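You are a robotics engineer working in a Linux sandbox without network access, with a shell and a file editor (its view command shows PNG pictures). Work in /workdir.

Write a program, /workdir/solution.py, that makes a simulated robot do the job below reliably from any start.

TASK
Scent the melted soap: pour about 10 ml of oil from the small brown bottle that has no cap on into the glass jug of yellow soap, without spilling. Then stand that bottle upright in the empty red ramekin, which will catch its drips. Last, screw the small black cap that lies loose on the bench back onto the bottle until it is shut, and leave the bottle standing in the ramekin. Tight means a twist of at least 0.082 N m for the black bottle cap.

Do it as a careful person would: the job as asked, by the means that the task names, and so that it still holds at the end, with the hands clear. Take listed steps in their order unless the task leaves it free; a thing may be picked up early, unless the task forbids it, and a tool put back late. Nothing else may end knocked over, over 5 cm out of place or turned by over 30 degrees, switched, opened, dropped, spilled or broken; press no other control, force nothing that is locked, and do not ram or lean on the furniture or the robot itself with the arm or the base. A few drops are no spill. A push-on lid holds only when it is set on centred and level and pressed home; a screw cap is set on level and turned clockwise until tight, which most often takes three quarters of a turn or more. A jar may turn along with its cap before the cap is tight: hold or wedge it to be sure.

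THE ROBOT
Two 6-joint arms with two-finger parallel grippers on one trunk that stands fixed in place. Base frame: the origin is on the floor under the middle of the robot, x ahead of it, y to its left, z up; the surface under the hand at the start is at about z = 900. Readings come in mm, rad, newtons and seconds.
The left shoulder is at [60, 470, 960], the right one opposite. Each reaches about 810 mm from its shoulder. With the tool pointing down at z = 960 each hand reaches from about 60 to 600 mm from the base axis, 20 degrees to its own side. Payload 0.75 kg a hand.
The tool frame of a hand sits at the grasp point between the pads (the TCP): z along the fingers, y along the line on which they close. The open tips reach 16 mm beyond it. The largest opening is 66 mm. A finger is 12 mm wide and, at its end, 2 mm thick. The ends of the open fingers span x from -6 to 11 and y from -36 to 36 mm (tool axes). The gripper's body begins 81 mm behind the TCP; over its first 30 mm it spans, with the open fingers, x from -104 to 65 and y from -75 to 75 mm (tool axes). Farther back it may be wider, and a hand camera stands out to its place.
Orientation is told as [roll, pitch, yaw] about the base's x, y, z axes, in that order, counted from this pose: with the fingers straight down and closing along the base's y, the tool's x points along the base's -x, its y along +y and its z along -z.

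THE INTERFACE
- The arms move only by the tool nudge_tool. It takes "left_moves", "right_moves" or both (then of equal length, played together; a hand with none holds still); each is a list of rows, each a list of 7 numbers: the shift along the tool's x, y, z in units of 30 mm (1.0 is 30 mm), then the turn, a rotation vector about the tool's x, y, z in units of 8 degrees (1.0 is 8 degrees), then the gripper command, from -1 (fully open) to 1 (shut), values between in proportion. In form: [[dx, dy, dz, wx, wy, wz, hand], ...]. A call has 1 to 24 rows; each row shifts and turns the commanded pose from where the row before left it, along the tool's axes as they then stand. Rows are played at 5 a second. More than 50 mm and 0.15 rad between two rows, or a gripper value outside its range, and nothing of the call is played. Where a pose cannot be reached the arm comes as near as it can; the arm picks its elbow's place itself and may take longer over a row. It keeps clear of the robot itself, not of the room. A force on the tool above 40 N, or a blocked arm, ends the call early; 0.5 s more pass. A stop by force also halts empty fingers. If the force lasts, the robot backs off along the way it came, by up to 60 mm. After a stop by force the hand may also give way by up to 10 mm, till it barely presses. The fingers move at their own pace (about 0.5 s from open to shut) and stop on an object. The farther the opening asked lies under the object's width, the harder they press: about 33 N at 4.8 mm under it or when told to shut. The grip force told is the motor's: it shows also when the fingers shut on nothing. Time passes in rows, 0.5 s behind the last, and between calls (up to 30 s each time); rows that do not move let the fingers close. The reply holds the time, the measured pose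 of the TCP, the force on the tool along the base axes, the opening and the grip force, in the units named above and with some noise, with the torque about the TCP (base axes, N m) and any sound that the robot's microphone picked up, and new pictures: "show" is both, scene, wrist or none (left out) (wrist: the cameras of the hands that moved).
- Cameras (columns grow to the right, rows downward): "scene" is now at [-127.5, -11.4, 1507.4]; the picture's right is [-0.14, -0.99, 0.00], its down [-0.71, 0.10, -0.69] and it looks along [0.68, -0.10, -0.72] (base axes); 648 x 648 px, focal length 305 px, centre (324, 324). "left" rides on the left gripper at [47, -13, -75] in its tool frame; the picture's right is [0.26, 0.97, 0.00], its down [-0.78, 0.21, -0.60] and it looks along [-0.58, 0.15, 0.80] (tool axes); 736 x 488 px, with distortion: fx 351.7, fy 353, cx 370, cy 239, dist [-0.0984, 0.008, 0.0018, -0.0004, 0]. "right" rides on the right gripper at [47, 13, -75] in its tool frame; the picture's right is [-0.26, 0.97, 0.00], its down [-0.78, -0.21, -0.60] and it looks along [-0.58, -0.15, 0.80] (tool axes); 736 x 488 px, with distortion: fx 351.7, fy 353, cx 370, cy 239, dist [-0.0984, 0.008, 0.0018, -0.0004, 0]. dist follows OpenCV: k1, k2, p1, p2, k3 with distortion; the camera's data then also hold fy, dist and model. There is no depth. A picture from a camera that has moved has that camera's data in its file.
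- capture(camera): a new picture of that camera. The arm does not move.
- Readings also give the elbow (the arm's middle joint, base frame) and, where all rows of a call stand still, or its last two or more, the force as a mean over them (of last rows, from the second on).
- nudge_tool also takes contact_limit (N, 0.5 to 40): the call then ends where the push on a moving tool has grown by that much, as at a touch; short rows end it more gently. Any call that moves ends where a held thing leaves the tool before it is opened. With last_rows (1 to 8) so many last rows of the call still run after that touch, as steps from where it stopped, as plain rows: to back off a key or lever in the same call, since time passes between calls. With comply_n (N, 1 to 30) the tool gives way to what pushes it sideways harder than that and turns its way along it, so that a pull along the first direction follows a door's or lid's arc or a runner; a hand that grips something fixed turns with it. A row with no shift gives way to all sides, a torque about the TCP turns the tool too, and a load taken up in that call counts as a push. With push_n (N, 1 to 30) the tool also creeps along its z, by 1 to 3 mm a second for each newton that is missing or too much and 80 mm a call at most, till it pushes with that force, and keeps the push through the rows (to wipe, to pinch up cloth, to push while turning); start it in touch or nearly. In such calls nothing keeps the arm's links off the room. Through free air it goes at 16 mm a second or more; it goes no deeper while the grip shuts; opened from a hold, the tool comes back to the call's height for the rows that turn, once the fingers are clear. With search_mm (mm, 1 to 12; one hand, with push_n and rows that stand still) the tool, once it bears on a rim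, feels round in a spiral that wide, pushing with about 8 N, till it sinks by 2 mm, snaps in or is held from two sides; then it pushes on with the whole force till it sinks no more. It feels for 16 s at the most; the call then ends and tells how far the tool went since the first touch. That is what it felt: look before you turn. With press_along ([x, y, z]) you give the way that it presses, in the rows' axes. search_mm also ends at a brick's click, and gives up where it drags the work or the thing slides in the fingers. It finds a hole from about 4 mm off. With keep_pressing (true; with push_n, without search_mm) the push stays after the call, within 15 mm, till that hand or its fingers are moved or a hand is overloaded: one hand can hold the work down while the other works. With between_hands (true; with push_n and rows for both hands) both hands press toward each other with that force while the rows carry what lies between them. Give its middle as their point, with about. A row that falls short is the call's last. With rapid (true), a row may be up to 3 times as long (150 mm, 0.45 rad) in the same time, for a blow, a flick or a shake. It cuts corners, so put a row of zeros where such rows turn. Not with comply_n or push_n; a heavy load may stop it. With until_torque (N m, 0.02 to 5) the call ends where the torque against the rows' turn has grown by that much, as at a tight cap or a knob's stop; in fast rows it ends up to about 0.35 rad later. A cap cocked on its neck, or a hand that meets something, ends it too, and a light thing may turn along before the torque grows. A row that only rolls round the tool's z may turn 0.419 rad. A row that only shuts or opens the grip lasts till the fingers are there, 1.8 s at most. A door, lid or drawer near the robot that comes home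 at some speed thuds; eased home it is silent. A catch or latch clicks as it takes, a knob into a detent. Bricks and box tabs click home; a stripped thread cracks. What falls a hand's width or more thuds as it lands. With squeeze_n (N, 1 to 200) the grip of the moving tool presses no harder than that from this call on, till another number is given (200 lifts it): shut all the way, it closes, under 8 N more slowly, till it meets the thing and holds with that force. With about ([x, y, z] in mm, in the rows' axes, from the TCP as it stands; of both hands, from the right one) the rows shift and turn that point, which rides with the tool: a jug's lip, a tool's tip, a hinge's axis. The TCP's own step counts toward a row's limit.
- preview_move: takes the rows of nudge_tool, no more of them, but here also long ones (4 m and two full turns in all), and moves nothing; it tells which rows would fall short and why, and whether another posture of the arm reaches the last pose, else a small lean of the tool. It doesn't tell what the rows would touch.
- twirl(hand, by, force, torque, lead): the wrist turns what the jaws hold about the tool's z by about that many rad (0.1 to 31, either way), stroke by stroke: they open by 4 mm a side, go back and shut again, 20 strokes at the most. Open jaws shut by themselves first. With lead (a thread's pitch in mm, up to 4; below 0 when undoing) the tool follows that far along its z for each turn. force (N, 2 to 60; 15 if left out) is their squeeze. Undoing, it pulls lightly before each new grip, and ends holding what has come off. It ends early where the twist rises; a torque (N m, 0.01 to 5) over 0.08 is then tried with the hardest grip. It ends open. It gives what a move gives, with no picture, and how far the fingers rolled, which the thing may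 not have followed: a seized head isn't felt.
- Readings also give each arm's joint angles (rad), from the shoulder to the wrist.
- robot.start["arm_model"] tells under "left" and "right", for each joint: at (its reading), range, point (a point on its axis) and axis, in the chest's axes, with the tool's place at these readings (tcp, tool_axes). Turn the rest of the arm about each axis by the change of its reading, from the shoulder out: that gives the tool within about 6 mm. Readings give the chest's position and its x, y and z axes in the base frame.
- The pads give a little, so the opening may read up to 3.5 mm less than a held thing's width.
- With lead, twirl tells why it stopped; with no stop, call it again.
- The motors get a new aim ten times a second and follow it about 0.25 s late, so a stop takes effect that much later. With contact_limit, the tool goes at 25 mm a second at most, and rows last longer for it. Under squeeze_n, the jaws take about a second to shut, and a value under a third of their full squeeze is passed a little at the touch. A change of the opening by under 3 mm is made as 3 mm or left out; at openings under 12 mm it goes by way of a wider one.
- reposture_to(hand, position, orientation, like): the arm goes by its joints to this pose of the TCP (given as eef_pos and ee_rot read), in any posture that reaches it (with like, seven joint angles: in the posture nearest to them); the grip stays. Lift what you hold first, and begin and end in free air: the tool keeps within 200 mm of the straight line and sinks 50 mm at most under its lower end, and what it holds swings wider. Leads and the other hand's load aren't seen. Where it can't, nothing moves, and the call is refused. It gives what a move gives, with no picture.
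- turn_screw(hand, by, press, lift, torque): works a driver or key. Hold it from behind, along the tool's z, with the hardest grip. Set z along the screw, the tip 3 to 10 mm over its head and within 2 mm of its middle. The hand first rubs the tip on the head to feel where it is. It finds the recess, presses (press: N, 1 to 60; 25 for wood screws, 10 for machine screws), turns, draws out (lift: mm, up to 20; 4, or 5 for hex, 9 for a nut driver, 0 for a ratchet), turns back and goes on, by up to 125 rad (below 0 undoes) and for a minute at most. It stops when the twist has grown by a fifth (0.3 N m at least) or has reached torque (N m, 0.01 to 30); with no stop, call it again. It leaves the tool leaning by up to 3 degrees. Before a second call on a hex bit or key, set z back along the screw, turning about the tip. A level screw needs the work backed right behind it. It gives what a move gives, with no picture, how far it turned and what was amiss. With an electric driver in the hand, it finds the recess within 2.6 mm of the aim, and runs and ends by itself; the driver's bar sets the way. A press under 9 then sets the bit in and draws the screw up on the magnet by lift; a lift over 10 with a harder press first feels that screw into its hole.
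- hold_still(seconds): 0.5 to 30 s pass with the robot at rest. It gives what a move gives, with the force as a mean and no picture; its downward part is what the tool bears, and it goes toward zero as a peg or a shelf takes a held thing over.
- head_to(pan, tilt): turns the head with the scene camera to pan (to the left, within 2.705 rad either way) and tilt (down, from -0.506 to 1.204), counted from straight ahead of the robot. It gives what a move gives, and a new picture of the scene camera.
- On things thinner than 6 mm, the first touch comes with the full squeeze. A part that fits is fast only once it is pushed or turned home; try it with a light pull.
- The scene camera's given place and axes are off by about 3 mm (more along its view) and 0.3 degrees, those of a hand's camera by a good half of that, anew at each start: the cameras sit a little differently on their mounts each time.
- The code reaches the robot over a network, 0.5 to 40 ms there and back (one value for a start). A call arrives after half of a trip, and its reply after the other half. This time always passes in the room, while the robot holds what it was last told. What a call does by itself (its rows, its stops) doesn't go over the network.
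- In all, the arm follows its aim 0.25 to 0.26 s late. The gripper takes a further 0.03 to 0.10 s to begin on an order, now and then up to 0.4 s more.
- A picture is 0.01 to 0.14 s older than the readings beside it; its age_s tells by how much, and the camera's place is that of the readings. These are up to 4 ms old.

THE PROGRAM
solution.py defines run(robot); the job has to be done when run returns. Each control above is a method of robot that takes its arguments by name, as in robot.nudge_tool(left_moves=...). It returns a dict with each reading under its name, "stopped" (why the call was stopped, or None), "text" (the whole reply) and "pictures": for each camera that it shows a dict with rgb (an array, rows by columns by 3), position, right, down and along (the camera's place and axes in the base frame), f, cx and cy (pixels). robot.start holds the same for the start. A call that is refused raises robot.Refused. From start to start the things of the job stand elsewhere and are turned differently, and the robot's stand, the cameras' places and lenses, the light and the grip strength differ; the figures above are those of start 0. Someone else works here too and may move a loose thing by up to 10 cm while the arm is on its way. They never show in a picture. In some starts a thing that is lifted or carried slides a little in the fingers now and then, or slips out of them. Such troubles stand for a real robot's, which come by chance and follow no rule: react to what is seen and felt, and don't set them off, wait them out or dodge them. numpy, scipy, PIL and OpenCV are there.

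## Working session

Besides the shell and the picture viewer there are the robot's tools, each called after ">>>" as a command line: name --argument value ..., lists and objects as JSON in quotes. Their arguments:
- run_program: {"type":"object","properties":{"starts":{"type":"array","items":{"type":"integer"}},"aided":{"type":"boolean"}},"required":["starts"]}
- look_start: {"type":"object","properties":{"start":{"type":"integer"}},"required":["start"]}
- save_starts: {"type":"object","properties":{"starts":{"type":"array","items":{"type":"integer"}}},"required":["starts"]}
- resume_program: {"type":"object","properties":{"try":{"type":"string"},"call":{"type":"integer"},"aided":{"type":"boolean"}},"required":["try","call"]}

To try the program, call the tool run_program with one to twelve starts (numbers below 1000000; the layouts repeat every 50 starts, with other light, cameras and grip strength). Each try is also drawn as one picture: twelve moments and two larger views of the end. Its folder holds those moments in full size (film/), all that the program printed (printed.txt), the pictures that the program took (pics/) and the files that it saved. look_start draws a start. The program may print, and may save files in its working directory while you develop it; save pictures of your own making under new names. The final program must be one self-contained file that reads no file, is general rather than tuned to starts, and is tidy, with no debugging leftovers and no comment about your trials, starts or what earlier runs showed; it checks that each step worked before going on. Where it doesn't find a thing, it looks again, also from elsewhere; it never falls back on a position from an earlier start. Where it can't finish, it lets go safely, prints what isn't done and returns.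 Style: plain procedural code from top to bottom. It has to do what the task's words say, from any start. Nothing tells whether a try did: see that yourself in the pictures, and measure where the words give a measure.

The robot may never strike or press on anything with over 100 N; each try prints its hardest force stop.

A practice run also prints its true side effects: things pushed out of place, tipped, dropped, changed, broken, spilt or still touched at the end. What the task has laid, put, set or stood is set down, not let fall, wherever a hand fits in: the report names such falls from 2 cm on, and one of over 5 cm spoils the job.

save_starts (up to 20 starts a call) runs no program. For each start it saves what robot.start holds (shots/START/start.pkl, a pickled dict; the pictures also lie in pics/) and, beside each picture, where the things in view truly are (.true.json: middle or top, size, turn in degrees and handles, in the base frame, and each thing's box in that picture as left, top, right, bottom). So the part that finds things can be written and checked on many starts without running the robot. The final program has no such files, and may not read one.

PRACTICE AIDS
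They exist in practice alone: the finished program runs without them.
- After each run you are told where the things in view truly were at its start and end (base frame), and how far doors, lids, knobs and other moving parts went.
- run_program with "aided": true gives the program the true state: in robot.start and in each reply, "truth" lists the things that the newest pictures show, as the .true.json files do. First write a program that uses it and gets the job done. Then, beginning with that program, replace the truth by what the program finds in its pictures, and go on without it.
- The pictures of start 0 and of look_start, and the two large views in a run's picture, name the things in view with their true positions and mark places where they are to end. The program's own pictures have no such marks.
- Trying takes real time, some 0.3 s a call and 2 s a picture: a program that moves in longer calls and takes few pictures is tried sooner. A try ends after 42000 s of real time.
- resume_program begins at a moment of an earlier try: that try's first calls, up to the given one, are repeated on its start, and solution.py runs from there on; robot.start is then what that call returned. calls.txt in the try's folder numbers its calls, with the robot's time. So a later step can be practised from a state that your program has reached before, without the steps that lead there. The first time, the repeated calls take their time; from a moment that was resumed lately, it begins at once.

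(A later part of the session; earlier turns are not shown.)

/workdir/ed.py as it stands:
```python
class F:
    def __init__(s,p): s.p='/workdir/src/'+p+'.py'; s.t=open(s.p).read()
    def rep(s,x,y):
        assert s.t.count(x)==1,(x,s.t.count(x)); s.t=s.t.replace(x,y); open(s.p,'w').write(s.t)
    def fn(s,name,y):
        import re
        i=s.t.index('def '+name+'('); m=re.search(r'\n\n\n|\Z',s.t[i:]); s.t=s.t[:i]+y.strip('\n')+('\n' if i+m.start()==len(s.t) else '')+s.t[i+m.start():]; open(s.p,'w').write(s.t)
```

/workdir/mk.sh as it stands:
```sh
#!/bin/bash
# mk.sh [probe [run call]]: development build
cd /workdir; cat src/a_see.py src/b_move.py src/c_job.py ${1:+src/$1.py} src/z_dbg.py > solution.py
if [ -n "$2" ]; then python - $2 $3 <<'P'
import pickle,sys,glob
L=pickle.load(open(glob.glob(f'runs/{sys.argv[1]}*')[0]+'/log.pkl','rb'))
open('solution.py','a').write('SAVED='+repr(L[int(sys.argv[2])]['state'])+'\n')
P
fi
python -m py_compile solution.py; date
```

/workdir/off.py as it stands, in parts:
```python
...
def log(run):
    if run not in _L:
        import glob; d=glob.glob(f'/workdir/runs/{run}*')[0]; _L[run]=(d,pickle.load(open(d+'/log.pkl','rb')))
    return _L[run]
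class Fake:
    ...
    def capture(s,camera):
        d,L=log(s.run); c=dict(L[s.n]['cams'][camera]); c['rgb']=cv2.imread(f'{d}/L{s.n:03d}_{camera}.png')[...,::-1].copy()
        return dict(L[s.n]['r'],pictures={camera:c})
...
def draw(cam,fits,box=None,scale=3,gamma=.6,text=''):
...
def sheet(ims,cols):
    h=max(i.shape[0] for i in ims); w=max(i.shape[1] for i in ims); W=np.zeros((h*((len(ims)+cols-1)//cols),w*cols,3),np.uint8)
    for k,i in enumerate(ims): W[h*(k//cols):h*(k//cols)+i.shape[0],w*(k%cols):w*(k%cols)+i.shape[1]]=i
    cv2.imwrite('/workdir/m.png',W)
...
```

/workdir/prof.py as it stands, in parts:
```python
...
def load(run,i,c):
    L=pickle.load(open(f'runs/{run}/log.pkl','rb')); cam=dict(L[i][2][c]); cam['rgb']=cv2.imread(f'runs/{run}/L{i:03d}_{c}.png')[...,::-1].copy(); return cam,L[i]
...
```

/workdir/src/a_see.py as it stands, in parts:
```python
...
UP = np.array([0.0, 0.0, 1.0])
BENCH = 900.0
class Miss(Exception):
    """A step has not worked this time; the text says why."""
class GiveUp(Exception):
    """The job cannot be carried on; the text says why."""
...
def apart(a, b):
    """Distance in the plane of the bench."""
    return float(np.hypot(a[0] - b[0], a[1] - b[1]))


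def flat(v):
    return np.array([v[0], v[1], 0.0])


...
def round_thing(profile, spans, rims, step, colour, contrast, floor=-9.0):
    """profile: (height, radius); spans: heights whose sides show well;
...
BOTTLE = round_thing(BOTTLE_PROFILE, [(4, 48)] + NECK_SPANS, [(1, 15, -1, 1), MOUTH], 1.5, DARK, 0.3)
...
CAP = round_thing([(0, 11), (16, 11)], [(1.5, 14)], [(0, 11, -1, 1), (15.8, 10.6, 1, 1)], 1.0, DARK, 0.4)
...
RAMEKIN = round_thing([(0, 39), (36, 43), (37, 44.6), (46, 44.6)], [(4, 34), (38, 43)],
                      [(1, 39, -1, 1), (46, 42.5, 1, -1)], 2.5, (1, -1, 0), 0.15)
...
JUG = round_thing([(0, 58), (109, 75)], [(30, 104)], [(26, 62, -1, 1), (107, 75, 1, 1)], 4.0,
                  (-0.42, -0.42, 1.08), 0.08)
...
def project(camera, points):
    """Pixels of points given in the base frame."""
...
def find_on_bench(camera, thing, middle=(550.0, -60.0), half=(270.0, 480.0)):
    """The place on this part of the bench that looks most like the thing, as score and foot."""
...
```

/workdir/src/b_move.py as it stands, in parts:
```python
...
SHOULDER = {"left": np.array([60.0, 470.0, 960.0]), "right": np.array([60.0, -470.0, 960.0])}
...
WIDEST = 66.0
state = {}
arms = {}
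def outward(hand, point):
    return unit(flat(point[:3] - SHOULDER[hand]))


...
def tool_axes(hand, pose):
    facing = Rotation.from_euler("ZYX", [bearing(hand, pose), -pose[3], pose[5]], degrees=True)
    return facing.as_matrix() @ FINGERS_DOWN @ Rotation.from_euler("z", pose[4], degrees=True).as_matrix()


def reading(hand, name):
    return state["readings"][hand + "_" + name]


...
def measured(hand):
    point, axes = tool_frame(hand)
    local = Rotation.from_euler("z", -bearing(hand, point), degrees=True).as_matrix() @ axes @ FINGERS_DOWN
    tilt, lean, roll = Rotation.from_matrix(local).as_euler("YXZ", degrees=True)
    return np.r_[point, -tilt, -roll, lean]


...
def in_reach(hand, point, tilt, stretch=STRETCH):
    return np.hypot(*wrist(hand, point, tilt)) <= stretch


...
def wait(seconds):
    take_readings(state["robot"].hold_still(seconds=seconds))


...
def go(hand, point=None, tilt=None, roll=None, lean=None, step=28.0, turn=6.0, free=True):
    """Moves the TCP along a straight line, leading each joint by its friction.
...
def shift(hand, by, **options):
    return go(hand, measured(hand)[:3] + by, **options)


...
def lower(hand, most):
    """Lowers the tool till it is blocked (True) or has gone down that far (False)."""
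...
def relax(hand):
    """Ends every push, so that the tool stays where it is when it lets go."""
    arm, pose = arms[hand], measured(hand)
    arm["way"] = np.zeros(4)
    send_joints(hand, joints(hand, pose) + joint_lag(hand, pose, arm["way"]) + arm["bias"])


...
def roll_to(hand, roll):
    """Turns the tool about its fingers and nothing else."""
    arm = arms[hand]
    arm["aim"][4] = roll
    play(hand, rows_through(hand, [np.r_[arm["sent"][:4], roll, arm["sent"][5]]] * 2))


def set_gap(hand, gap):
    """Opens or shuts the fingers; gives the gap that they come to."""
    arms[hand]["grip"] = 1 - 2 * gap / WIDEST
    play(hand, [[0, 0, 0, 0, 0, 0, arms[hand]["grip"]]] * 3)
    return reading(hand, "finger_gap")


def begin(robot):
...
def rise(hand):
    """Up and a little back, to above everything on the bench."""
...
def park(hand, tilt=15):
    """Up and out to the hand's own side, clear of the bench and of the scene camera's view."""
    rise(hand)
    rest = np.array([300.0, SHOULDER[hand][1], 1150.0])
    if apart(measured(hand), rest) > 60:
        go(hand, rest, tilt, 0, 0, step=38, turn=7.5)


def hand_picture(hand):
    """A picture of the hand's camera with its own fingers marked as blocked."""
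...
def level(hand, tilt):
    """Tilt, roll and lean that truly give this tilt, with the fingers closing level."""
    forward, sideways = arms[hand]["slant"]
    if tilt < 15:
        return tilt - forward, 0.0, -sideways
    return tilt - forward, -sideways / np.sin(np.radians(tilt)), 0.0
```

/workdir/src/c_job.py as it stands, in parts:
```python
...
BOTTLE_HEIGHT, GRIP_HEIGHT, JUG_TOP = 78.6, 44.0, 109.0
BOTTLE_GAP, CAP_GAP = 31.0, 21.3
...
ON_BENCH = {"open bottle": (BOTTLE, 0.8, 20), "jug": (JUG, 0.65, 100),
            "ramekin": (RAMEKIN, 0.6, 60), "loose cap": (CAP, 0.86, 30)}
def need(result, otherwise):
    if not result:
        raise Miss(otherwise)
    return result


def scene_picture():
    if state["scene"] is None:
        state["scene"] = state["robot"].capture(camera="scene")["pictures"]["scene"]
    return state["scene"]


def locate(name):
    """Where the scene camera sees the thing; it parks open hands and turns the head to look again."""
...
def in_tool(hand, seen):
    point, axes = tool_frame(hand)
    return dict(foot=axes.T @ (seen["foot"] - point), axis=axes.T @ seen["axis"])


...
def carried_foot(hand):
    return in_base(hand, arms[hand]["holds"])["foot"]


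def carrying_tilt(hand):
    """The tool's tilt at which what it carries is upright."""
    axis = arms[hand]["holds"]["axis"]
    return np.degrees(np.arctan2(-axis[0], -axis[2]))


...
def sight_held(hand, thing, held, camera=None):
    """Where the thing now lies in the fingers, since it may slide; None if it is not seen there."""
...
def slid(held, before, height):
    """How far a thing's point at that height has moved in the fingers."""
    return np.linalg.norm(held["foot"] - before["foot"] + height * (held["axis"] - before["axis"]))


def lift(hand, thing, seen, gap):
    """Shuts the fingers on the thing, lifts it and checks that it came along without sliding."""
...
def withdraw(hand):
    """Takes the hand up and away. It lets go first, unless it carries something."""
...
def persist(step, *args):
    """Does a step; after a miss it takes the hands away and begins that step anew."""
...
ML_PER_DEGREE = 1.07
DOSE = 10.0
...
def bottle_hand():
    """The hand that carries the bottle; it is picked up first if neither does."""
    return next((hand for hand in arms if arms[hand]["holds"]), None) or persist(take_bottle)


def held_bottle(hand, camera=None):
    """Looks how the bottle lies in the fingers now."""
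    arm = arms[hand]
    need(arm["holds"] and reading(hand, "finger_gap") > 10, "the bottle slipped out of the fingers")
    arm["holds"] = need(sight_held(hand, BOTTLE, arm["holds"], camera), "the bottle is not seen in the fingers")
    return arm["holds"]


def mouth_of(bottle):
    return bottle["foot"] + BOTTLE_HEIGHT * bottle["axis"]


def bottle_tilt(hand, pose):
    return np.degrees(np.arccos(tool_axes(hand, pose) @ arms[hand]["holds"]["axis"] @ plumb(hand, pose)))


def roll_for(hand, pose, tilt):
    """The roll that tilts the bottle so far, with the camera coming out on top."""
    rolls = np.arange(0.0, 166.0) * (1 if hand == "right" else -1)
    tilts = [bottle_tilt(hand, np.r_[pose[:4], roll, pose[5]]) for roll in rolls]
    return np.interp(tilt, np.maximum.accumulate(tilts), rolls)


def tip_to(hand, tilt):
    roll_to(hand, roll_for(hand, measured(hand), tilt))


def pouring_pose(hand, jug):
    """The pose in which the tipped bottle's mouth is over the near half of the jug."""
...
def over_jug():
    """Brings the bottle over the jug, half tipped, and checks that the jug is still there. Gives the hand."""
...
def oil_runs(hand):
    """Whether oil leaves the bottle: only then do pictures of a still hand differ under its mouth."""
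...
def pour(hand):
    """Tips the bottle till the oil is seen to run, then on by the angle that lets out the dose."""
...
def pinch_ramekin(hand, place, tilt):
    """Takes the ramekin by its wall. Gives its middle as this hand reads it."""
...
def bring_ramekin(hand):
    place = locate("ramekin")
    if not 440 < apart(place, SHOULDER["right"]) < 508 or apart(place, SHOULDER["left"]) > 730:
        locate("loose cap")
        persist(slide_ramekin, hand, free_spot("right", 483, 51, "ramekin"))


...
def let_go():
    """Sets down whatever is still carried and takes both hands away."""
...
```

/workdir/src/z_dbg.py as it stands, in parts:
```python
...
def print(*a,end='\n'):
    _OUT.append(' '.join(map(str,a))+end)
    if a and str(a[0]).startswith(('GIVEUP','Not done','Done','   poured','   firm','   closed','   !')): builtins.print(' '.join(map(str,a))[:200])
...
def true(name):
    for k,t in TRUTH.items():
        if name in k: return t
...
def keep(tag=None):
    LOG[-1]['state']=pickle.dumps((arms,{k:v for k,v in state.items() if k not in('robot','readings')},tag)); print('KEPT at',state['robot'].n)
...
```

```bash
cd /workdir && for f in runs/*/out.txt runs/*/printed.txt; do if grep -q stir $f; then echo $f $(grep stir $f | awk '{printf "%s:%s ", $3, $4}'); grep poured $f; fi; done 2>/dev/null | cut -c1-260; python - <<'P'
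import json,glob
t=json.load(open(glob.glob('/workdir/shots/0/pics/*scene.true.json')[0]))
for x in (t if isinstance(t,list) else t.get('things',t)): print(x)
P
```

```text
runs/028_start0/out.txt 65.7:0.012 67.1:0.011 68.6:0.013 70.0:0.009 71.7:0.015 73.4:0.006 74.4:0.016 76.0:0.009 77.7:0.007 79.4:0.012 80.5:0.058
   poured 80.50928341985248 89.52652054594314
runs/028_start11/out.txt 66.2:0.012 67.4:0.022 69.1:0.013 70.8:0.009 71.9:0.012 73.6:0.01 75.2:0.014 76.6:0.021 78.0:0.014 79.7:0.012 81.2:0.276
   poured 81.24539548503975 90.62675824353433
runs/028_start43/out.txt 65.8:0.014 67.7:0.013 69.0:0.015 70.6:0.02 72.1:0.011 73.6:0.015 75.1:0.027 76.4:0.013 78.2:0.013 79.8:0.03 81.2:0.011 82.7:0.107
   poured 82.66554734305728 92.35123132862621
runs/028_start47/out.txt 65.8:0.017 67.7:0.007 69.1:0.006 70.8:0.005 72.4:0.007 73.6:0.027 75.3:0.005 76.8:0.011 78.2:0.008 79.6:0.021 81.2:0.224
   poured 81.17091463124142 90.75522114017566
runs/032_start0/out.txt 71.9:0.014 73.1:0.007 74.7:0.014 76.3:0.009 77.4:0.018 79.0:0.013 80.7:0.162
   poured 80.70377055245085 89.7121250321524
runs/032_start2/out.txt 72.5:0.011 73.8:0.007 75.0:0.01 76.6:0.022 78.1:0.026 79.6:0.009 81.2:0.042
   poured 81.17847514840614 90.61249015861162
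runs/032_start43/out.txt 72.3:0.012 73.7:0.017 75.0:0.026 76.8:0.045
   poured 76.82331735616083 86.33715871064419
runs/004_start0/printed.txt oil:bottle',
runs/027_start0/printed.txt 65.8:0.008 67.0:0.007 68.5:0.008 70.4:0.007 71.5:0.01 73.2:0.008 74.6:0.016 75.9:0.008 77.8:0.017 79.4:0.012 80.5:0.015 82.2:0.056
   poured 82.19276628535711 91.07684958730025
{'name': 'lemongrass oil bottle', 'centre': [419.0, -6.0, 939.0], 'size': [33.0, 33.0, 79.0], 'yaw': 117.0, 'tilt': 0, 'foot_top_z': [900.0, 979.0], 'box': [286, 311, 300, 339]}
{'name': 'glass measuring jug', 'centre': [653.0, -74.0, 954.0], 'size': [220.0, 159.0, 109.0], 'yaw': 109.0, 'tilt': 0, 'foot_top_z': [900.0, 1009.0], 'handles': [[687.0, -171.0, 966.0]], 'box': [273, 237, 341, 291]}
{'name': 'ramekin', 'centre': [402.0, 101.0, 923.0], 'size': [90.0, 88.0, 46.0], 'yaw': -22.0, 'tilt': 0, 'foot_top_z': [900.0, 946.0], 'box': [232, 319, 270, 357]}
{'name': 'microwave time dial', 'centre': [613.0, 615.0, 1046.0], 'handles': [[610.0, 615.0, 1046.0]], 'moves': 'turns', 'axis': [1.0, 0.05, 0.0], 'pivot': [624.0, 616.0, 1046.0], 'now': 0.0, 'shut_open': [0.0, 330.0], 'box': [30, 257, 54, 275]}
{'name': 'kitchen scale tare button', 'centre': [538.0, 320.0, 919.0], 'handles': [[538.0, 320.0, 921.0]], 'moves': 'slides', 'axis': [0.0, 0.0, -1.0], 'now': -0.0, 'shut_open': [0.0, 2.0]}
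{'name': 'soap mould', 'centre': [605.0, -458.0, 914.0], 'size': [81.0, 59.0, 29.0], 'yaw': -87.0, 'tilt': 0, 'foot_top_z': [900.0, 929.0], 'box': [414, 262, 449, 283]}
{'name': 'microwave start button', 'centre': [623.0, 594.0, 946.0], 'handles': [[621.0, 594.0, 946.0]], 'moves': 'slides', 'axis': [1.0, 0.05, 0.0], 'now': -0.0, 'shut_open': [0.0, 2.0], 'box': [68, 290, 83, 296]}
{'name': 'soap mould', 'centre': [599.0, -333.0, 914.0], 'size': [81.0, 59.0, 29.0], 'yaw': -87.0, 'tilt': 0, 'foot_top_z': [900.0, 929.0], 'box': [377, 266, 411, 288]}
{'name': 'kitchen scale', 'centre': [621.0, 379.0, 909.0], 'size': [170.0, 220.0, 18.0], 'yaw': -87.0, 'tilt': 0, 'foot_top_z': [900.0, 918.0], 'box': [120, 270, 192, 325]}
{'name': 'microwave stop button', 'centre': [621.0, 638.0, 946.0], 'handles': [[619.0, 638.0, 946.0]], 'moves': 'slides', 'axis': [1.0, 0.05, 0.0], 'now': -0.0, 'shut_open': [0.0, 2.0], 'box': [51, 292, 66, 298]}
{'name': 'black bottle cap', 'centre': [537.0, -190.0, 908.0], 'size': [22.0, 22.0, 16.0], 'yaw': -87.0, 'tilt': 0, 'foot_top_z': [900.0, 916.0], 'box': [349, 292, 357, 301]}
```

```bash
cd /workdir && python - <<'P'
from ed import F
a=F('a_see')
a.rep('''RAMEKIN = round_thing([(0, 39), (36, 43), (37, 44.6), (46, 44.6)], [(4, 34), (38, 43)],
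                      [(1, 39, -1, 1), (46, 42.5, 1, -1)], 2.5, (1, -1, 0), 0.15)''',
'''RAMEKIN = round_thing([(0, 42.8), (35, 43.7), (37, 44.6), (46, 44.6)], [(5, 33), (38, 43)],
                      [(2, 42.4, -1, 1), (46.4, 42.3, 1, -1)], 2.5, (1, -1, 0), 0.15)''')
P
cat tscene.py; python tscene.py 2>&1 | tail -12
cat > src/p8.py <<'P'
def probe(robot):
    begin(robot)
    hand=persist(over_jug)
    j=state['places']['jug']; p=j-200*outward('left',j); p[2]=1050
    go('left',p+[-60,60,60],60); go('left',p,92)
    keep(hand)
    for tilt in np.arange(78.0, 92.0, 1.5):
        tip_to(hand, tilt); robot.capture(camera='left')
        oil_runs(hand)
    wait(5); oil_runs(hand); robot.capture(camera='left')
    tip_to(hand,45); robot.capture(camera='left'); robot.capture(camera='right')
    wait(2); robot.capture(camera='left'); robot.capture(camera='right')
P
./mk.sh p8
```

```text
import sys,pickle,json,time; sys.path.insert(0,'src')
from a_see import *
np.set_printoptions(suppress=True,linewidth=200,precision=1)
E={}
for s in range(50):
    cam=pickle.load(open(f'shots/{s}/start.pkl','rb'))['pictures']['scene']
    T={t['name']:t for c in ('left','right','scene') for t in json.load(open(f'shots/{s}/pics/000_{c}.true.json'))['things']}
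    o=f'{s:2d}'; t0=time.time()
    for n,th in (('lemongrass oil bottle',BOTTLE),('black bottle cap',CAP),('ramekin',RAMEKIN),('glass measuring jug',JUG)):
        P=find_on_bench(cam,th); d=np.array([np.nan]*2)
        if n in T:
            c=np.array(T[n]['centre'][:2])
            if th is JUG: a=np.radians(T[n]['yaw']); c=c+19*np.array([np.cos(a),np.sin(a)])
            d=P[0][1][:2]-c
        E.setdefault(n,[]).append(np.r_[d,P[0][0],P[1][0] if len(P)>1 else 0])
        o+=f' | {P[0][0]:.2f} {P[1][0] if len(P)>1 else 0:.2f} {d[0]:4.0f}{d[1]:4.0f}'
    print(o)
for n,e in E.items(): e=np.array(e); print(n,np.nanmedian(e[:,:2],0),np.nanstd(e[:,:2],0),e[:,2].min().round(2),e[:,3].max().round(2))
print(time.time()-t0)
Traceback (most recent call last):
  File "/workdir/tscene.py", line 14, in <module>
    d=P[0][1][:2]-c
      ~~~~^^^
TypeError: 'float' object is not subscriptable
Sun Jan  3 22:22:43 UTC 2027
```

>>> run_program --starts '[0]' --aided true

```text
start 0: the program ran to its end; ended at 64 s after 87 calls; force stops 0; side effects: lemongrass oil tipped; lemongrass oil is still touched; picture: runs/033_start0/film.png
truly, at the start (base frame, mm): lemongrass oil bottle middle [419.0, -6.0, 939.0], turned 117.0 degrees; glass measuring jug middle [653.0, -74.0, 954.0], turned 109.0 degrees; ramekin middle [402.0, 101.0, 923.0], turned -22.0 degrees; microwave time dial middle [613.0, 615.0, 1046.0], turned to 0.0 degrees (shut 0.0, open 330.0); kitchen scale tare button middle [538.0, 320.0, 919.0], slid to -0.0 (shut 0.0, open 2.0); soap mould middle [605.0, -458.0, 914.0], turned -87.0 degrees; microwave start button middle [623.0, 594.0, 946.0], slid to -0.0 (shut 0.0, open 2.0); soap mould middle [599.0, -333.0, 914.0], turned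 -87.0 degrees; kitchen scale middle [621.0, 379.0, 909.0], turned -87.0 degrees; microwave stop button middle [621.0, 638.0, 946.0], slid to -0.0 (shut 0.0, open 2.0); black bottle cap middle [537.0, -190.0, 908.0], turned -87.0 degrees
truly, at the end (base frame, mm): lemongrass oil bottle middle [631.0, -18.0, 1066.0], turned 78.0 degrees; glass measuring jug middle [653.0, -74.0, 954.0], turned 109.0 degrees; ramekin middle [402.0, 101.0, 923.0], turned -22.0 degrees; stirring spoon middle [682.0, -54.0, 965.0], turned 171.0 degrees; small dish middle [736.0, 112.0, 916.0], turned -87.0 degrees; black bottle cap middle [537.0, -190.0, 908.0], turned -87.0 degrees; wooden spatula middle [865.0, -15.0, 906.0], turned -85.0 degrees; spray button middle [856.0, -271.0, 1035.0], slid to -0.0 (shut 0.0, open 6.0); soap mould middle [599.0, -333.0, 914.0], turned -87.0 degrees; kitchen scale middle [621.0, 379.0, 909.0], turned -87.0 degrees; black bottle cap middle [963.0, 29.0, 974.0], turned -97.0 degrees; alcohol spray bottle middle [856.0, -271.0, 961.0], turned -87.0 degrees; black bottle cap middle [968.0, -86.0, 974.0], turned -81.0 degrees; black bottle cap middle [977.0, -28.0, 974.0], turned -89.0 degrees; lavender oil bottle middle [963.0, 29.0, 939.0], turned -97.0 degrees; sweet orange oil bottle middle [968.0, -86.0, 939.0], turned -81.0 degrees
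truly, parts that move: microwave time dial turns from 0 (shut) to 330 (open) degrees: 0 at the start, 0 to 0 on the way, 0 at the end; kitchen scale tare button slides from 0 (shut) to 2 (open) mm: -0 at the start, -0 to -0 on the way, -0 at the end; microwave start button slides from 0 (shut) to 2 (open) mm: -0 at the start, -0 to -0 on the way, -0 at the end; microwave stop button slides from 0 (shut) to 2 (open) mm: -0 at the start, -0 to -0 on the way, -0 at the end; spray button slides from 0 (shut) to 6 (open) mm: -0 at the start, -0 to -0 on the way, -0 at the end
```

```bash
cd /workdir && grep -E "stir|KEPT" runs/033_start0/out.txt | tr '\n' ';'; ls runs/033_start0 | grep -E '^L.*left' | tr '\n' ' '; python - <<'P'
from off import *
import glob
ims=[]
d,L=log('033')
fs=sorted(glob.glob(d+'/L*_left.png'))
for f in fs[1:]:
    n=int(f.split('/')[-1][1:4]); c=dict(L[n]['cams']['left']); c['rgb']=cv2.imread(f)[...,::-1]
    p=project(c,np.array([640,-40,1020.])).astype(int)
    x0,y0=max(p[0]-80,0),max(p[1]-100,0)
    ims.append(draw(c,[],(x0,y0,x0+160,y0+190),2,.8,str(n)))
sheet(ims,4)
P
```

```text
KEPT at 26;   stir 31 77.8 0.037;   stir 36 79.0 0.016;   stir 41 80.6 0.191;   stir 46 82.6 0.088;   stir 51 83.8 0.314;   stir 56 85.0 0.32;   stir 61 86.8 0.483;   stir 66 88.2 0.276;   stir 71 89.5 0.345;   stir 76 91.1 0.52;   stir 80 91.1 0.007;L028_left.png L033_left.png L038_left.png L043_left.png L048_left.png L053_left.png L058_left.png L063_left.png L068_left.png L073_left.png L081_left.png L083_left.png L086_left.png 
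```

View /workdir/m.png

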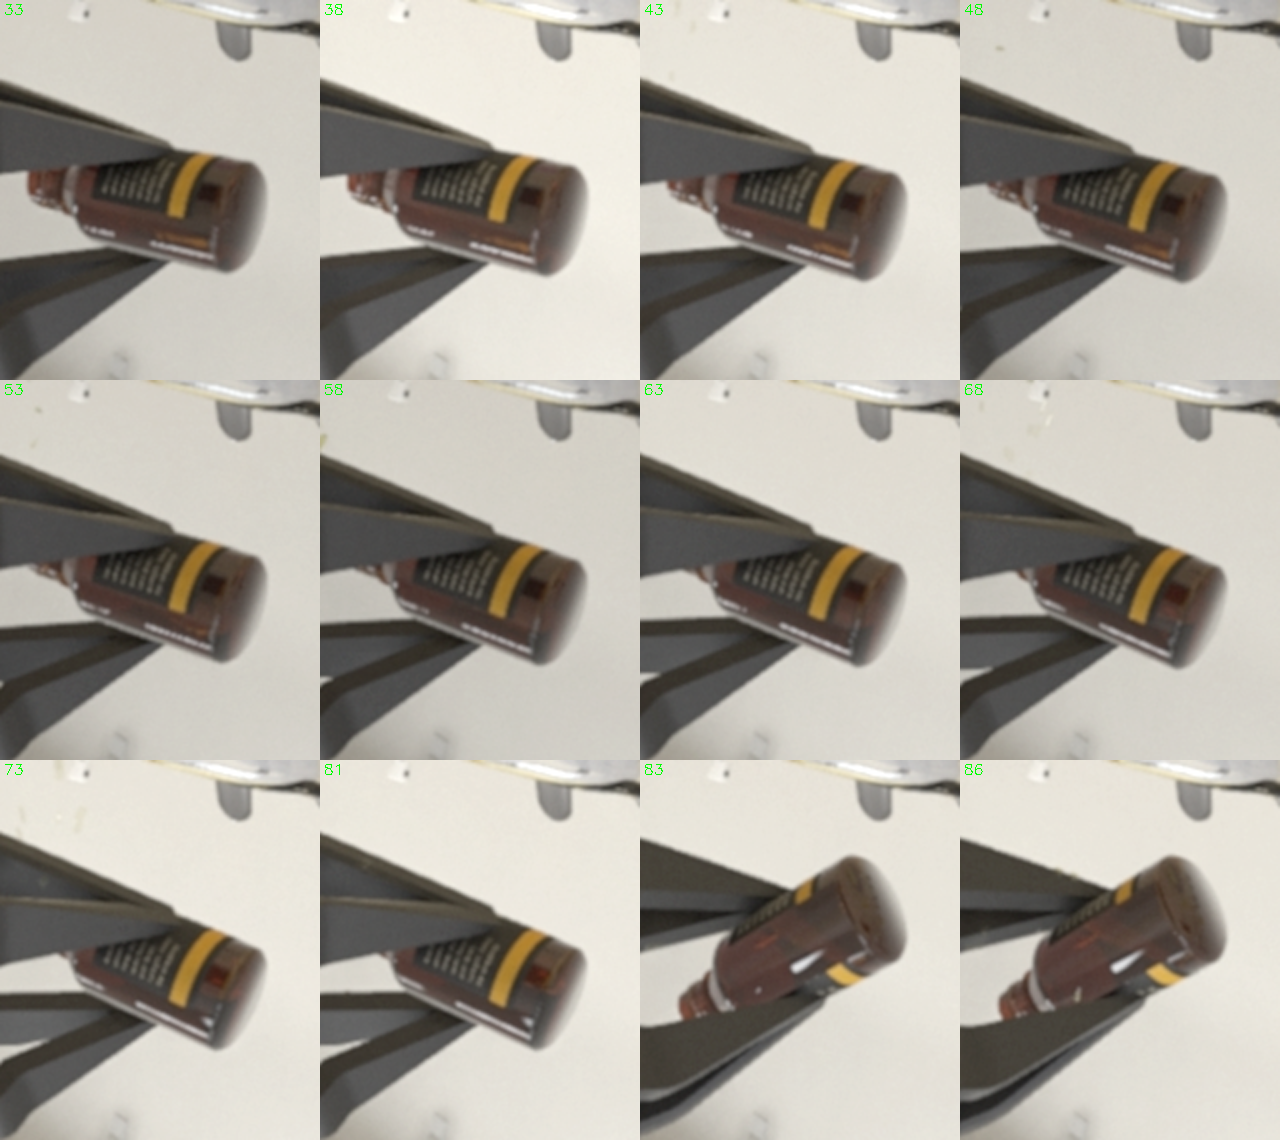

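```bash
cd /workdir && python - <<'P'
from off import *
d,L=log('033')
ims=[]
for n in (68,73):
    im=cv2.imread(f'{d}/L{n:03d}_left.png'); c=dict(L[n]['cams']['left'])
    p=project(c,np.array([625,-50,1010.])).astype(int)
    x0,y0=max(p[0]-160,0),max(p[1]-140,0)
    ims.append(cv2.resize(im[y0:y0+230,x0:x0+320][::-1,::-1],None,fx=2,fy=2))
for n in (59,74,80,87):
    im=cv2.imread(f'{d}/L{n:03d}_right.png'); im=(255*(im/255.)**.75).astype(np.uint8)
    ims.append(im[14:474,48:688])
sheet(ims,2)
P
```

```text
(no output)
```

View /workdir/m.png

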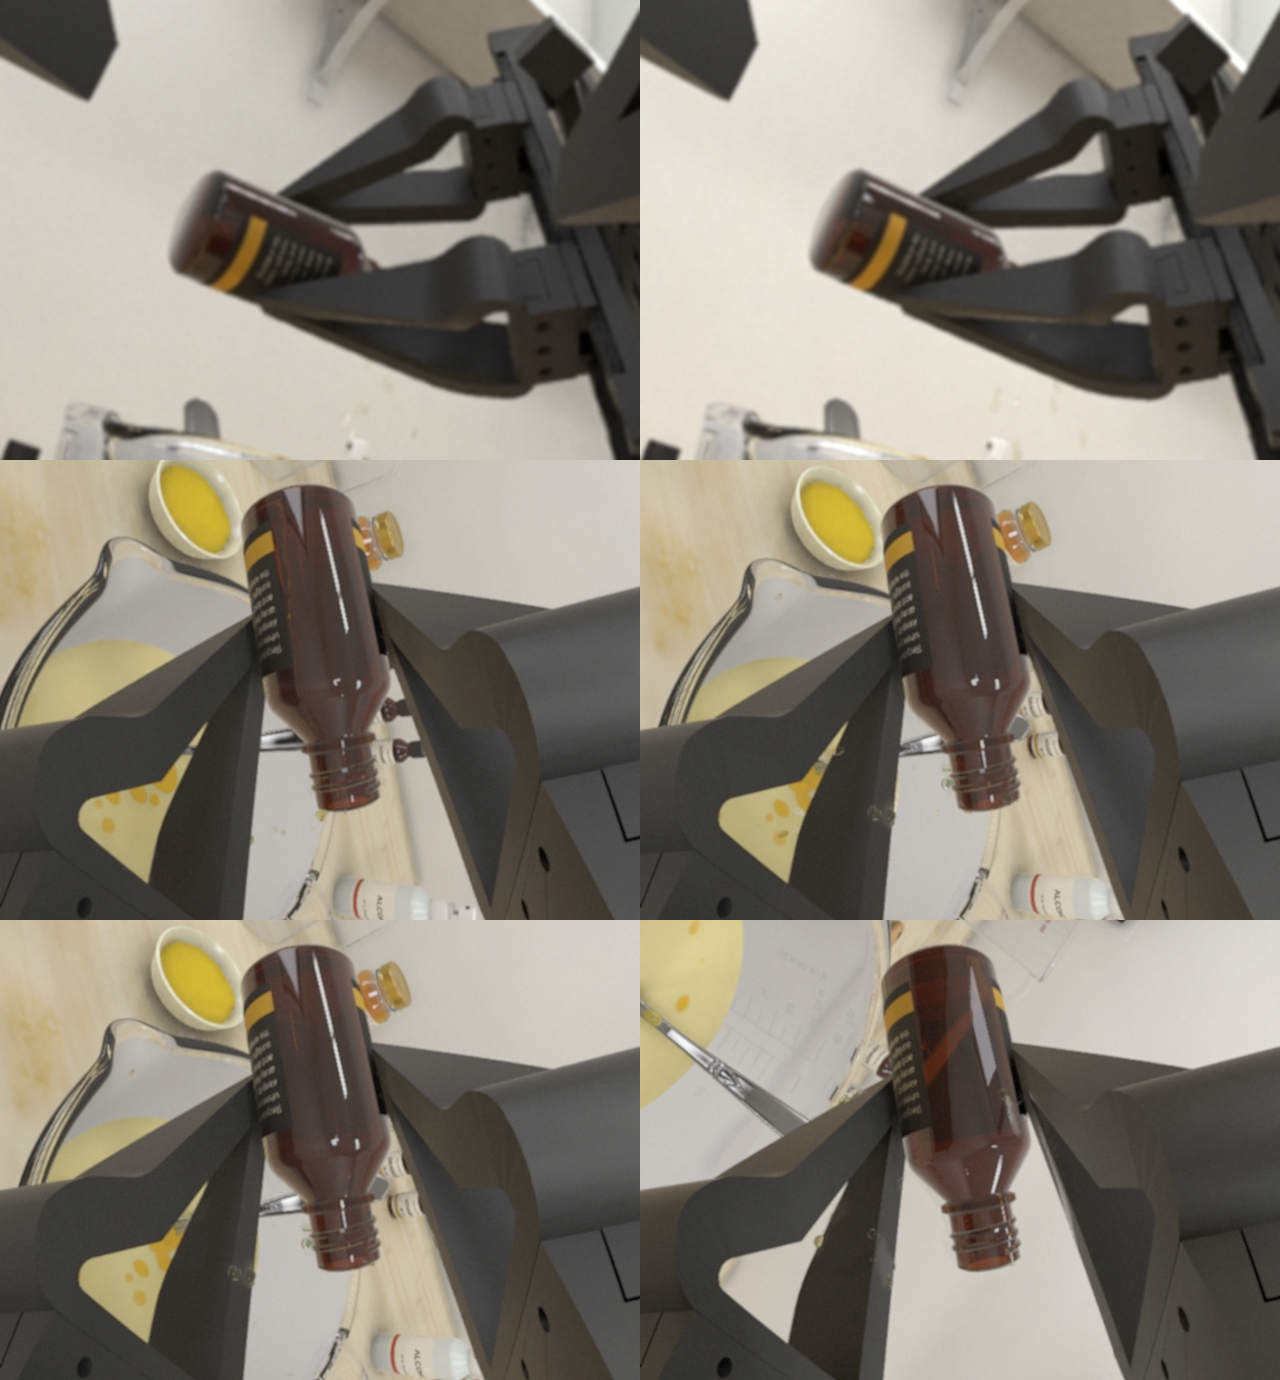

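```bash
cd /workdir && cat > lay2.py <<'P'
from off import *
import json
R=[];O={}
for s in range(50):
    T=[t for c in ('left','right','scene') for t in json.load(open(f'shots/{s}/pics/000_{c}.true.json'))['things']]
    D={t['name']:t for t in T if t['centre'][0]<830}
    g=lambda n:np.array(D[n]['centre']) if n in D else np.full(3,np.nan)
    j=g('glass measuring jug'); a=np.radians(D['glass measuring jug']['yaw']); j[:2]+=19*np.array([np.cos(a),np.sin(a)])
    b,r,c=g('lemongrass oil bottle'),g('ramekin'),g('black bottle cap')
    R.append([apart(j,SHOULDER['right']),apart(j,SHOULDER['left']),apart(b,SHOULDER['right']),apart(b,SHOULDER['left']),apart(r,SHOULDER['right']),apart(r,SHOULDER['left']),apart(c,SHOULDER['right']),apart(b,r),apart(b,j),apart(b,c),apart(r,j),apart(c,j),*b[:2],*r[:2],*c[:2],*j[:2]])
    for t in T:
        if 'size' in t: O.setdefault(t['name'],[]).append(t['centre'][:2])
R=np.array(R)
for n,col in zip('jR jL bR bL rR rL cR br bj bc rj cj bx by rx ry cx cy jx jy'.split(),R.T): print(n,np.nanpercentile(col,[0,10,50,90,100]).round())
for n,v in O.items():
    v=np.array(v)
    if v[:,0].min()<750: print(n,len(v),v.min(0),v.max(0))
P
python lay2.py; cat > tscene.py <<'P'
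from off import *
import json
E={}
for s in range(50):
    cam=pickle.load(open(f'shots/{s}/start.pkl','rb'))['pictures']['scene']
    T={t['name']:t for c in ('left','right','scene') for t in json.load(open(f'shots/{s}/pics/000_{c}.true.json'))['things'] if t['centre'][0]<830}
    for n,th in (('ramekin',RAMEKIN),):
        sc,f=find_on_bench(cam,th); E.setdefault(n,[]).append(np.r_[f[:2]-T[n]['centre'][:2],sc])
for n,e in E.items(): e=np.array(e); print(n,np.median(e[:,:2],0),np.abs(e[:,:2]).max(0),np.sort(e[:,2])[:6].round(2).tolist())
P
python tscene.py
```

```text
jR [641. 675. 710. 726. 888.]
jL [ 670.  750.  826.  900. 1004.]
bR [418. 450. 539. 649. 730.]
bL [500. 549. 683. 789. 874.]
rR [495. 629. 694. 822. 877.]
rL [393. 427. 531. 640. 766.]
cR [487. 508. 546. 556. 693.]
br [106. 131. 203. 313. 391.]
bj [150. 174. 236. 296. 316.]
bc [ 85. 109. 202. 256. 282.]
rj [171. 235. 295. 362. 374.]
cj [172. 173. 173. 174. 174.]
bx [334. 362. 436. 508. 566.]
by [-271. -210. -112.   39.  142.]
rx [355. 388. 454. 545. 606.]
ry [-142.  -25.  114.  247.  300.]
cx [499. 516. 535. 576. 610.]
cy [-373. -300. -237. -170.   38.]
jx [618. 628. 658. 699. 723.]
jy [-284. -173. -110.  -29.  161.]
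lemongrass oil bottle 150 [ 334. -271.] [566. 142.]
glass measuring jug 150 [ 623. -302.] [730. 142.]
ramekin 150 [ 355. -142.] [606. 300.]
soap mould 171 [ 547. -530.] [ 671. -235.]
kitchen scale 63 [598. 290.] [646. 574.]
black bottle cap 123 [ 499. -373.] [610.  38.]
label card 3 [ 525. -763.] [ 525. -763.]
ramekin [ 2.8 -0.5] [10.8  8.3] [0.87, 0.88, 0.88, 0.88, 0.88, 0.89]
```

```bash
cd /workdir && python - <<'P'
from ed import F
c=F('c_job'); b=F('b_move')
c.rep('"ramekin": (RAMEKIN, 0.6, 60)','"ramekin": (RAMEKIN, 0.68, 60)')
c.rep('''def free_spot(hand, distance, angle, name):
    """A place for the named thing at that distance from the shoulder, near that bearing and clear of the others."""
    angles = np.radians(angle + np.array([0, 4, -4, 8, -8, 12, -12, 16, -16]))
    spots = [np.r_[SHOULDER[hand][:2] + distance * np.array([np.cos(a), np.sin(a)]), BENCH] for a in angles]
    others = [(place, ON_BENCH[other][2]) for other, place in state["places"].items() if other != name]
    return max(spots, key=lambda spot: min([110] + [apart(spot, place) - radius for place, radius in others]))
''','''def glance(name):
    """The thing's place, brought up to date if the scene camera sees it near there past the hands."""
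    thing, least, _ = ON_BENCH[name]
    score, foot = find_on_bench(scene_picture(), thing, state["places"][name], (60, 60))
    if score > least:
        state["places"][name] = foot
    return state["places"][name]


def room_at(spot, name=None):
    """How far the things other than the named one are from that spot."""
    return min([110] + [apart(spot, place) - ON_BENCH[other][2]
                        for other, place in state["places"].items() if other != name])


def free_spot(hand, distance, angle, name=None):
    """A place for the named thing at that distance from the shoulder, near that angle toward the other arm."""
    angles = np.radians(angle + np.array([0, 4, -4, 8, -8, 12, -12, 16, -16])) * (1 if hand == "right" else -1)
    spots = [np.r_[SHOULDER[hand][:2] + distance * np.array([np.cos(a), np.sin(a)]), BENCH] for a in angles]
    return max(spots, key=lambda spot: room_at(spot, name))
''')
c.fn('lift','''def lift(hand, thing, seen, gap):
    """Shuts the fingers on the thing, lifts it and checks that it came along without sliding."""
    arm, held = arms[hand], in_tool(hand, seen)
    arm["gap"] = set_gap(hand, 0)
    need(abs(arm["gap"] - gap) < 2.5, "the fingers did not shut on it")
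    arm["holds"] = held
    shift(hand, 13 * UP, step=7)
    need(firm_grip(hand), "it did not stay in the fingers")
    arm["holds"] = sight_held(hand, thing, held) or held
    if (held["foot"] - arm["holds"]["foot"]) @ held["axis"] > 4:
        let_down(hand)
        raise Miss("it slid in the fingers")


def firm_grip(hand):
    """Whether the fingers are as far apart as when they took hold."""
    return abs(reading(hand, "finger_gap") - arms[hand]["gap"]) < 3''')
c.fn('withdraw','''def withdraw(hand):
    """Takes the hand up and away. It lets go first, unless it carries something."""
    arm = arms[hand]
    if arm["grip"] == 1 and not arm["holds"]:
        relax(hand)
        set_gap(hand, max(reading(hand, "finger_gap") + 13, 18))
    park(hand, carrying_tilt(hand) if arm["holds"] else 15)


def let_down(hand):
    """Feels for the bench with a thing that has slid in the fingers, and lets go of it there."""
    under = carried_foot(hand) - arms[hand]["offset"]
    if under[2] > BENCH + 50 and (room_at(under) < 25 or not 330 < under[0] < 490):
        rise(hand)
        shift(hand, flat(free_spot(hand, 500, 40) - carried_foot(hand)))
    shift(hand, min(0, BENCH + 45 - carried_foot(hand)[2]) * UP, step=20)
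    lower(hand, 70)
    arms[hand]["holds"] = None
    withdraw(hand)


def clear_hands():
    """Takes both hands away. Of what they carry, they keep only what lies firmly in the fingers."""
    wait(0.5)
    for hand in ("right", "left"):
        if reading(hand, "finger_gap") < 8:
            arms[hand]["holds"] = None
        if arms[hand]["holds"] and not firm_grip(hand):
            let_down(hand)
        withdraw(hand)''')
c.rep('''            withdraw("right")
            withdraw("left")
''','''            clear_hands()
''')
c.rep('''    jug, place = locate("jug"), locate("open bottle")
    hand = min(''','''    jug, place = state["places"]["jug"], locate("open bottle")
    hand = min(''')
c.rep('''"the bottle is not where it was seen")
    for back''','''"the bottle is not where it was seen")
    place = glance("open bottle")
    for back''')
c.rep('''    lift(hand, BOTTLE, seen, BOTTLE_GAP)
    del state["places"]["open bottle"]
''','''    del state["places"]["open bottle"]
    lift(hand, BOTTLE, seen, BOTTLE_GAP)
''')
c.fn('held_bottle','''def held_bottle(hand, camera=None):
    """Looks how the upright bottle lies in the fingers now. If it has slid far, it is set down to be gripped anew."""
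    arm = arms[hand]
    need(firm_grip(hand), "the bottle slipped in the fingers")
    held = sight_held(hand, BOTTLE, arm["holds"], camera)
    arm["holds"] = held or arm["holds"]
    if not held or -held["foot"] @ held["axis"] > GRIP_HEIGHT + 8 or not 36 < carrying_tilt(hand) < 75:
        let_down(hand)
        raise Miss("the bottle slid in the fingers")
    return held''')
i=c.t.index('def check_grip'); j=c.t.index('def over_jug'); c.rep(c.t[i:j],'')
c.fn('pouring_pose','''def pouring_pose(hand, jug):
    """The pose in which the tipped bottle lies over the jug, its mouth short of the middle.
    The steeper the tool, the farther the oil falls from the lower finger."""
    held, foot = arms[hand]["holds"], jug + arms[hand]["offset"]
    steepest = max(58, 107 - carrying_tilt(hand))
    for tilt, short in [(tilt, 22) for tilt in np.arange(steepest, 72, 2)] + [(72, 22), (72, 30), (76, 38)]:
        pose = np.r_[foot + (JUG_TOP + 55) * UP, level(hand, tilt)[0], 0, 0]
        pose[4] = roll_for(hand, pose, 85)
        pose[:3] -= flat(tool_axes(hand, pose) @ (mouth_of(held) + 8 * held["axis"])) + (short - 6) * outward(hand, foot)
        if in_reach(hand, pose, pose[3]):
            return pose
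    raise GiveUp("the jug is out of reach")''')
c.fn('over_jug','''def over_jug():
    """Brings the bottle over the jug, half tipped, and checks that the jug is still there. Gives the hand."""
    jug = locate("jug")
    hand = bottle_hand()
    held, pose = arms[hand]["holds"], pouring_pose(hand, jug)
    rise(hand)
    held_bottle(hand)
    go(hand, pose[:3] + 25 * UP - 70 * outward(hand, pose), pose[3])
    go(hand, pose[:3] + 15 * UP - 8 * outward(hand, pose), step=16)
    held_bottle(hand)
    go(hand, pose[:3], roll=roll_for(hand, pose, 55))
    _, now = find_on_bench(scene_picture(), JUG, jug, (90, 90))
    need(apart(now, jug) < 20, "the jug is not where it was seen")
    arms[hand]["holds"] = need(sight_held(hand, BOTTLE, arms[hand]["holds"]), "the bottle is not seen in the fingers")
    need(slid(arms[hand]["holds"], held, BOTTLE_HEIGHT) < 12, "the bottle slid in the fingers")
    return hand''')
c.rep('''def oil_runs(hand):
    """Whether oil leaves the bottle: only then do pictures of a still hand differ under its mouth."""
    pictures = []''','''def follow_slide(hand, camera=None):
    """Keeps track of a tipped bottle that slides in the fingers."""
    arm = arms[hand]
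    held = need(firm_grip(hand) and sight_held(hand, BOTTLE, arm["holds"], camera), "the bottle slipped over the jug")
    if max(slid(held, arm["holds"], height) for height in (0, BOTTLE_HEIGHT)) > 3:
        arm["holds"] = held


def oil_stir(hand):
    """How much pictures of a still hand differ under the bottle's mouth. They do only while oil runs."""
    pictures = []''')
c.rep('''    camera, bottle = pictures[-1], in_base''','''    follow_slide(hand, pictures[0])
    camera, bottle = pictures[-1], in_base''')
c.rep('''    return (brightest - darkest)[zone].max() > 0.04''','''    return (brightest - darkest)[zone].max()''')
c.fn('pour','''def pour(hand):
    """Tips the bottle till the oil is seen to run, then on by the angle that lets out the dose.
    A faint stir counts only if the next step shows one too."""
    first = None
    for tilt in np.arange(72.0, 96.0, 1.5):
        tip_to(hand, tilt)
        stir, earlier = oil_stir(hand), first
        first = (earlier or bottle_tilt(hand, measured(hand))) if stir > 0.04 else None
        if stir > 0.1 or (first and earlier):
            break
    else:
        raise GiveUp("no oil was seen to leave the bottle")
    for share in (0.35, 0.7, 1.0):
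        tip_to(hand, first + share * DOSE / ML_PER_DEGREE)
        wait(2)
        follow_slide(hand)
    wait(4)
    print('   poured', first, bottle_tilt(hand, measured(hand)), measured(hand)); hand_picture(hand)
    tip_to(hand, 45)
    wait(2)
    shift(hand, 20 * UP - 25 * outward(hand, measured(hand)), roll=0, step=12, turn=5)''')
c.rep('''    hand = bottle_hand()
    withdraw(hand)
    if hand != slider:
        bring_ramekin(slider)
    place = locate("ramekin")
    foot, out''','''    hand = bottle_hand()
    rise(hand)
    if not in_reach(hand, glance("ramekin") + 110 * UP, carrying_tilt(hand)) or apart(measured(hand), SHOULDER[hand]) < 300:
        withdraw(hand)
        if hand != slider:
            bring_ramekin(slider)
        locate("ramekin")
    place = state["places"]["ramekin"]
    foot, out''')
c.rep('''"the ramekin is not where it was seen")
    set_gap(hand, 19)''','''"the ramekin is not where it was seen")
    place = glance("ramekin")
    set_gap(hand, 19)''')
c.rep('''    middle = pinch_ramekin(hand, place, tilt)
''','''    middle = pinch_ramekin(hand, place, tilt)
    place = state["places"]["ramekin"]
    state.setdefault("home", place)
''')
c.rep('''"the cap is not where it was seen")
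''','''"the cap is not where it was seen")
    place = glance("loose cap")
''')
c.rep('''    lift(hand, CAP, seen, CAP_GAP)''','''    del state["places"]["loose cap"]
    lift(hand, CAP, seen, CAP_GAP)''')
c.rep('''need(abs(reading(hand, "finger_gap") - CAP_GAP) < 2.5, "the cap slipped''','''need(firm_grip(hand), "the cap slipped''')
c.fn('let_go','''def let_go():
    """Sets down whatever is still carried and takes both hands away."""
    try:
        clear_hands()
        for hand in arms:
            if arms[hand]["holds"]:
                let_down(hand)
    except (Miss, state["robot"].Refused) as trouble:
        print("The hands are not clear:", trouble)''')
c.rep('''        if arms[hand]["holds"] and not firm_grip(hand):''','''        if arms[hand]["holds"] and measured(hand)[3] > 40 and abs(measured(hand)[4]) > 25:
            roll_to(hand, 0)
        if arms[hand]["holds"] and not firm_grip(hand):''')
c.rep('''        pour(persist(over_jug))
        to_do.pop(0)
        home = locate("ramekin")
        slider = "left" if apart(home, SHOULDER["left"]) < 725 else "right"
        keep((slider, home))
''','''        locate("loose cap")
        slider = "left" if apart(locate("ramekin"), SHOULDER["left"]) < 725 else "right"
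        pour(persist(over_jug))
        to_do.pop(0)
        keep(slider)
''')
c.t=c.t.replace('keep((slider, home))','keep(slider)')
c.rep('''        persist(slide_ramekin, slider, home)
''','''        if "home" in state:
            persist(slide_ramekin, slider, state["home"])
''')
b.rep('grip=-1.0, holds=None,','grip=-1.0, holds=None, gap=WIDEST,')
P
./mk.sh
```

```text
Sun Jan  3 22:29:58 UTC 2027
```

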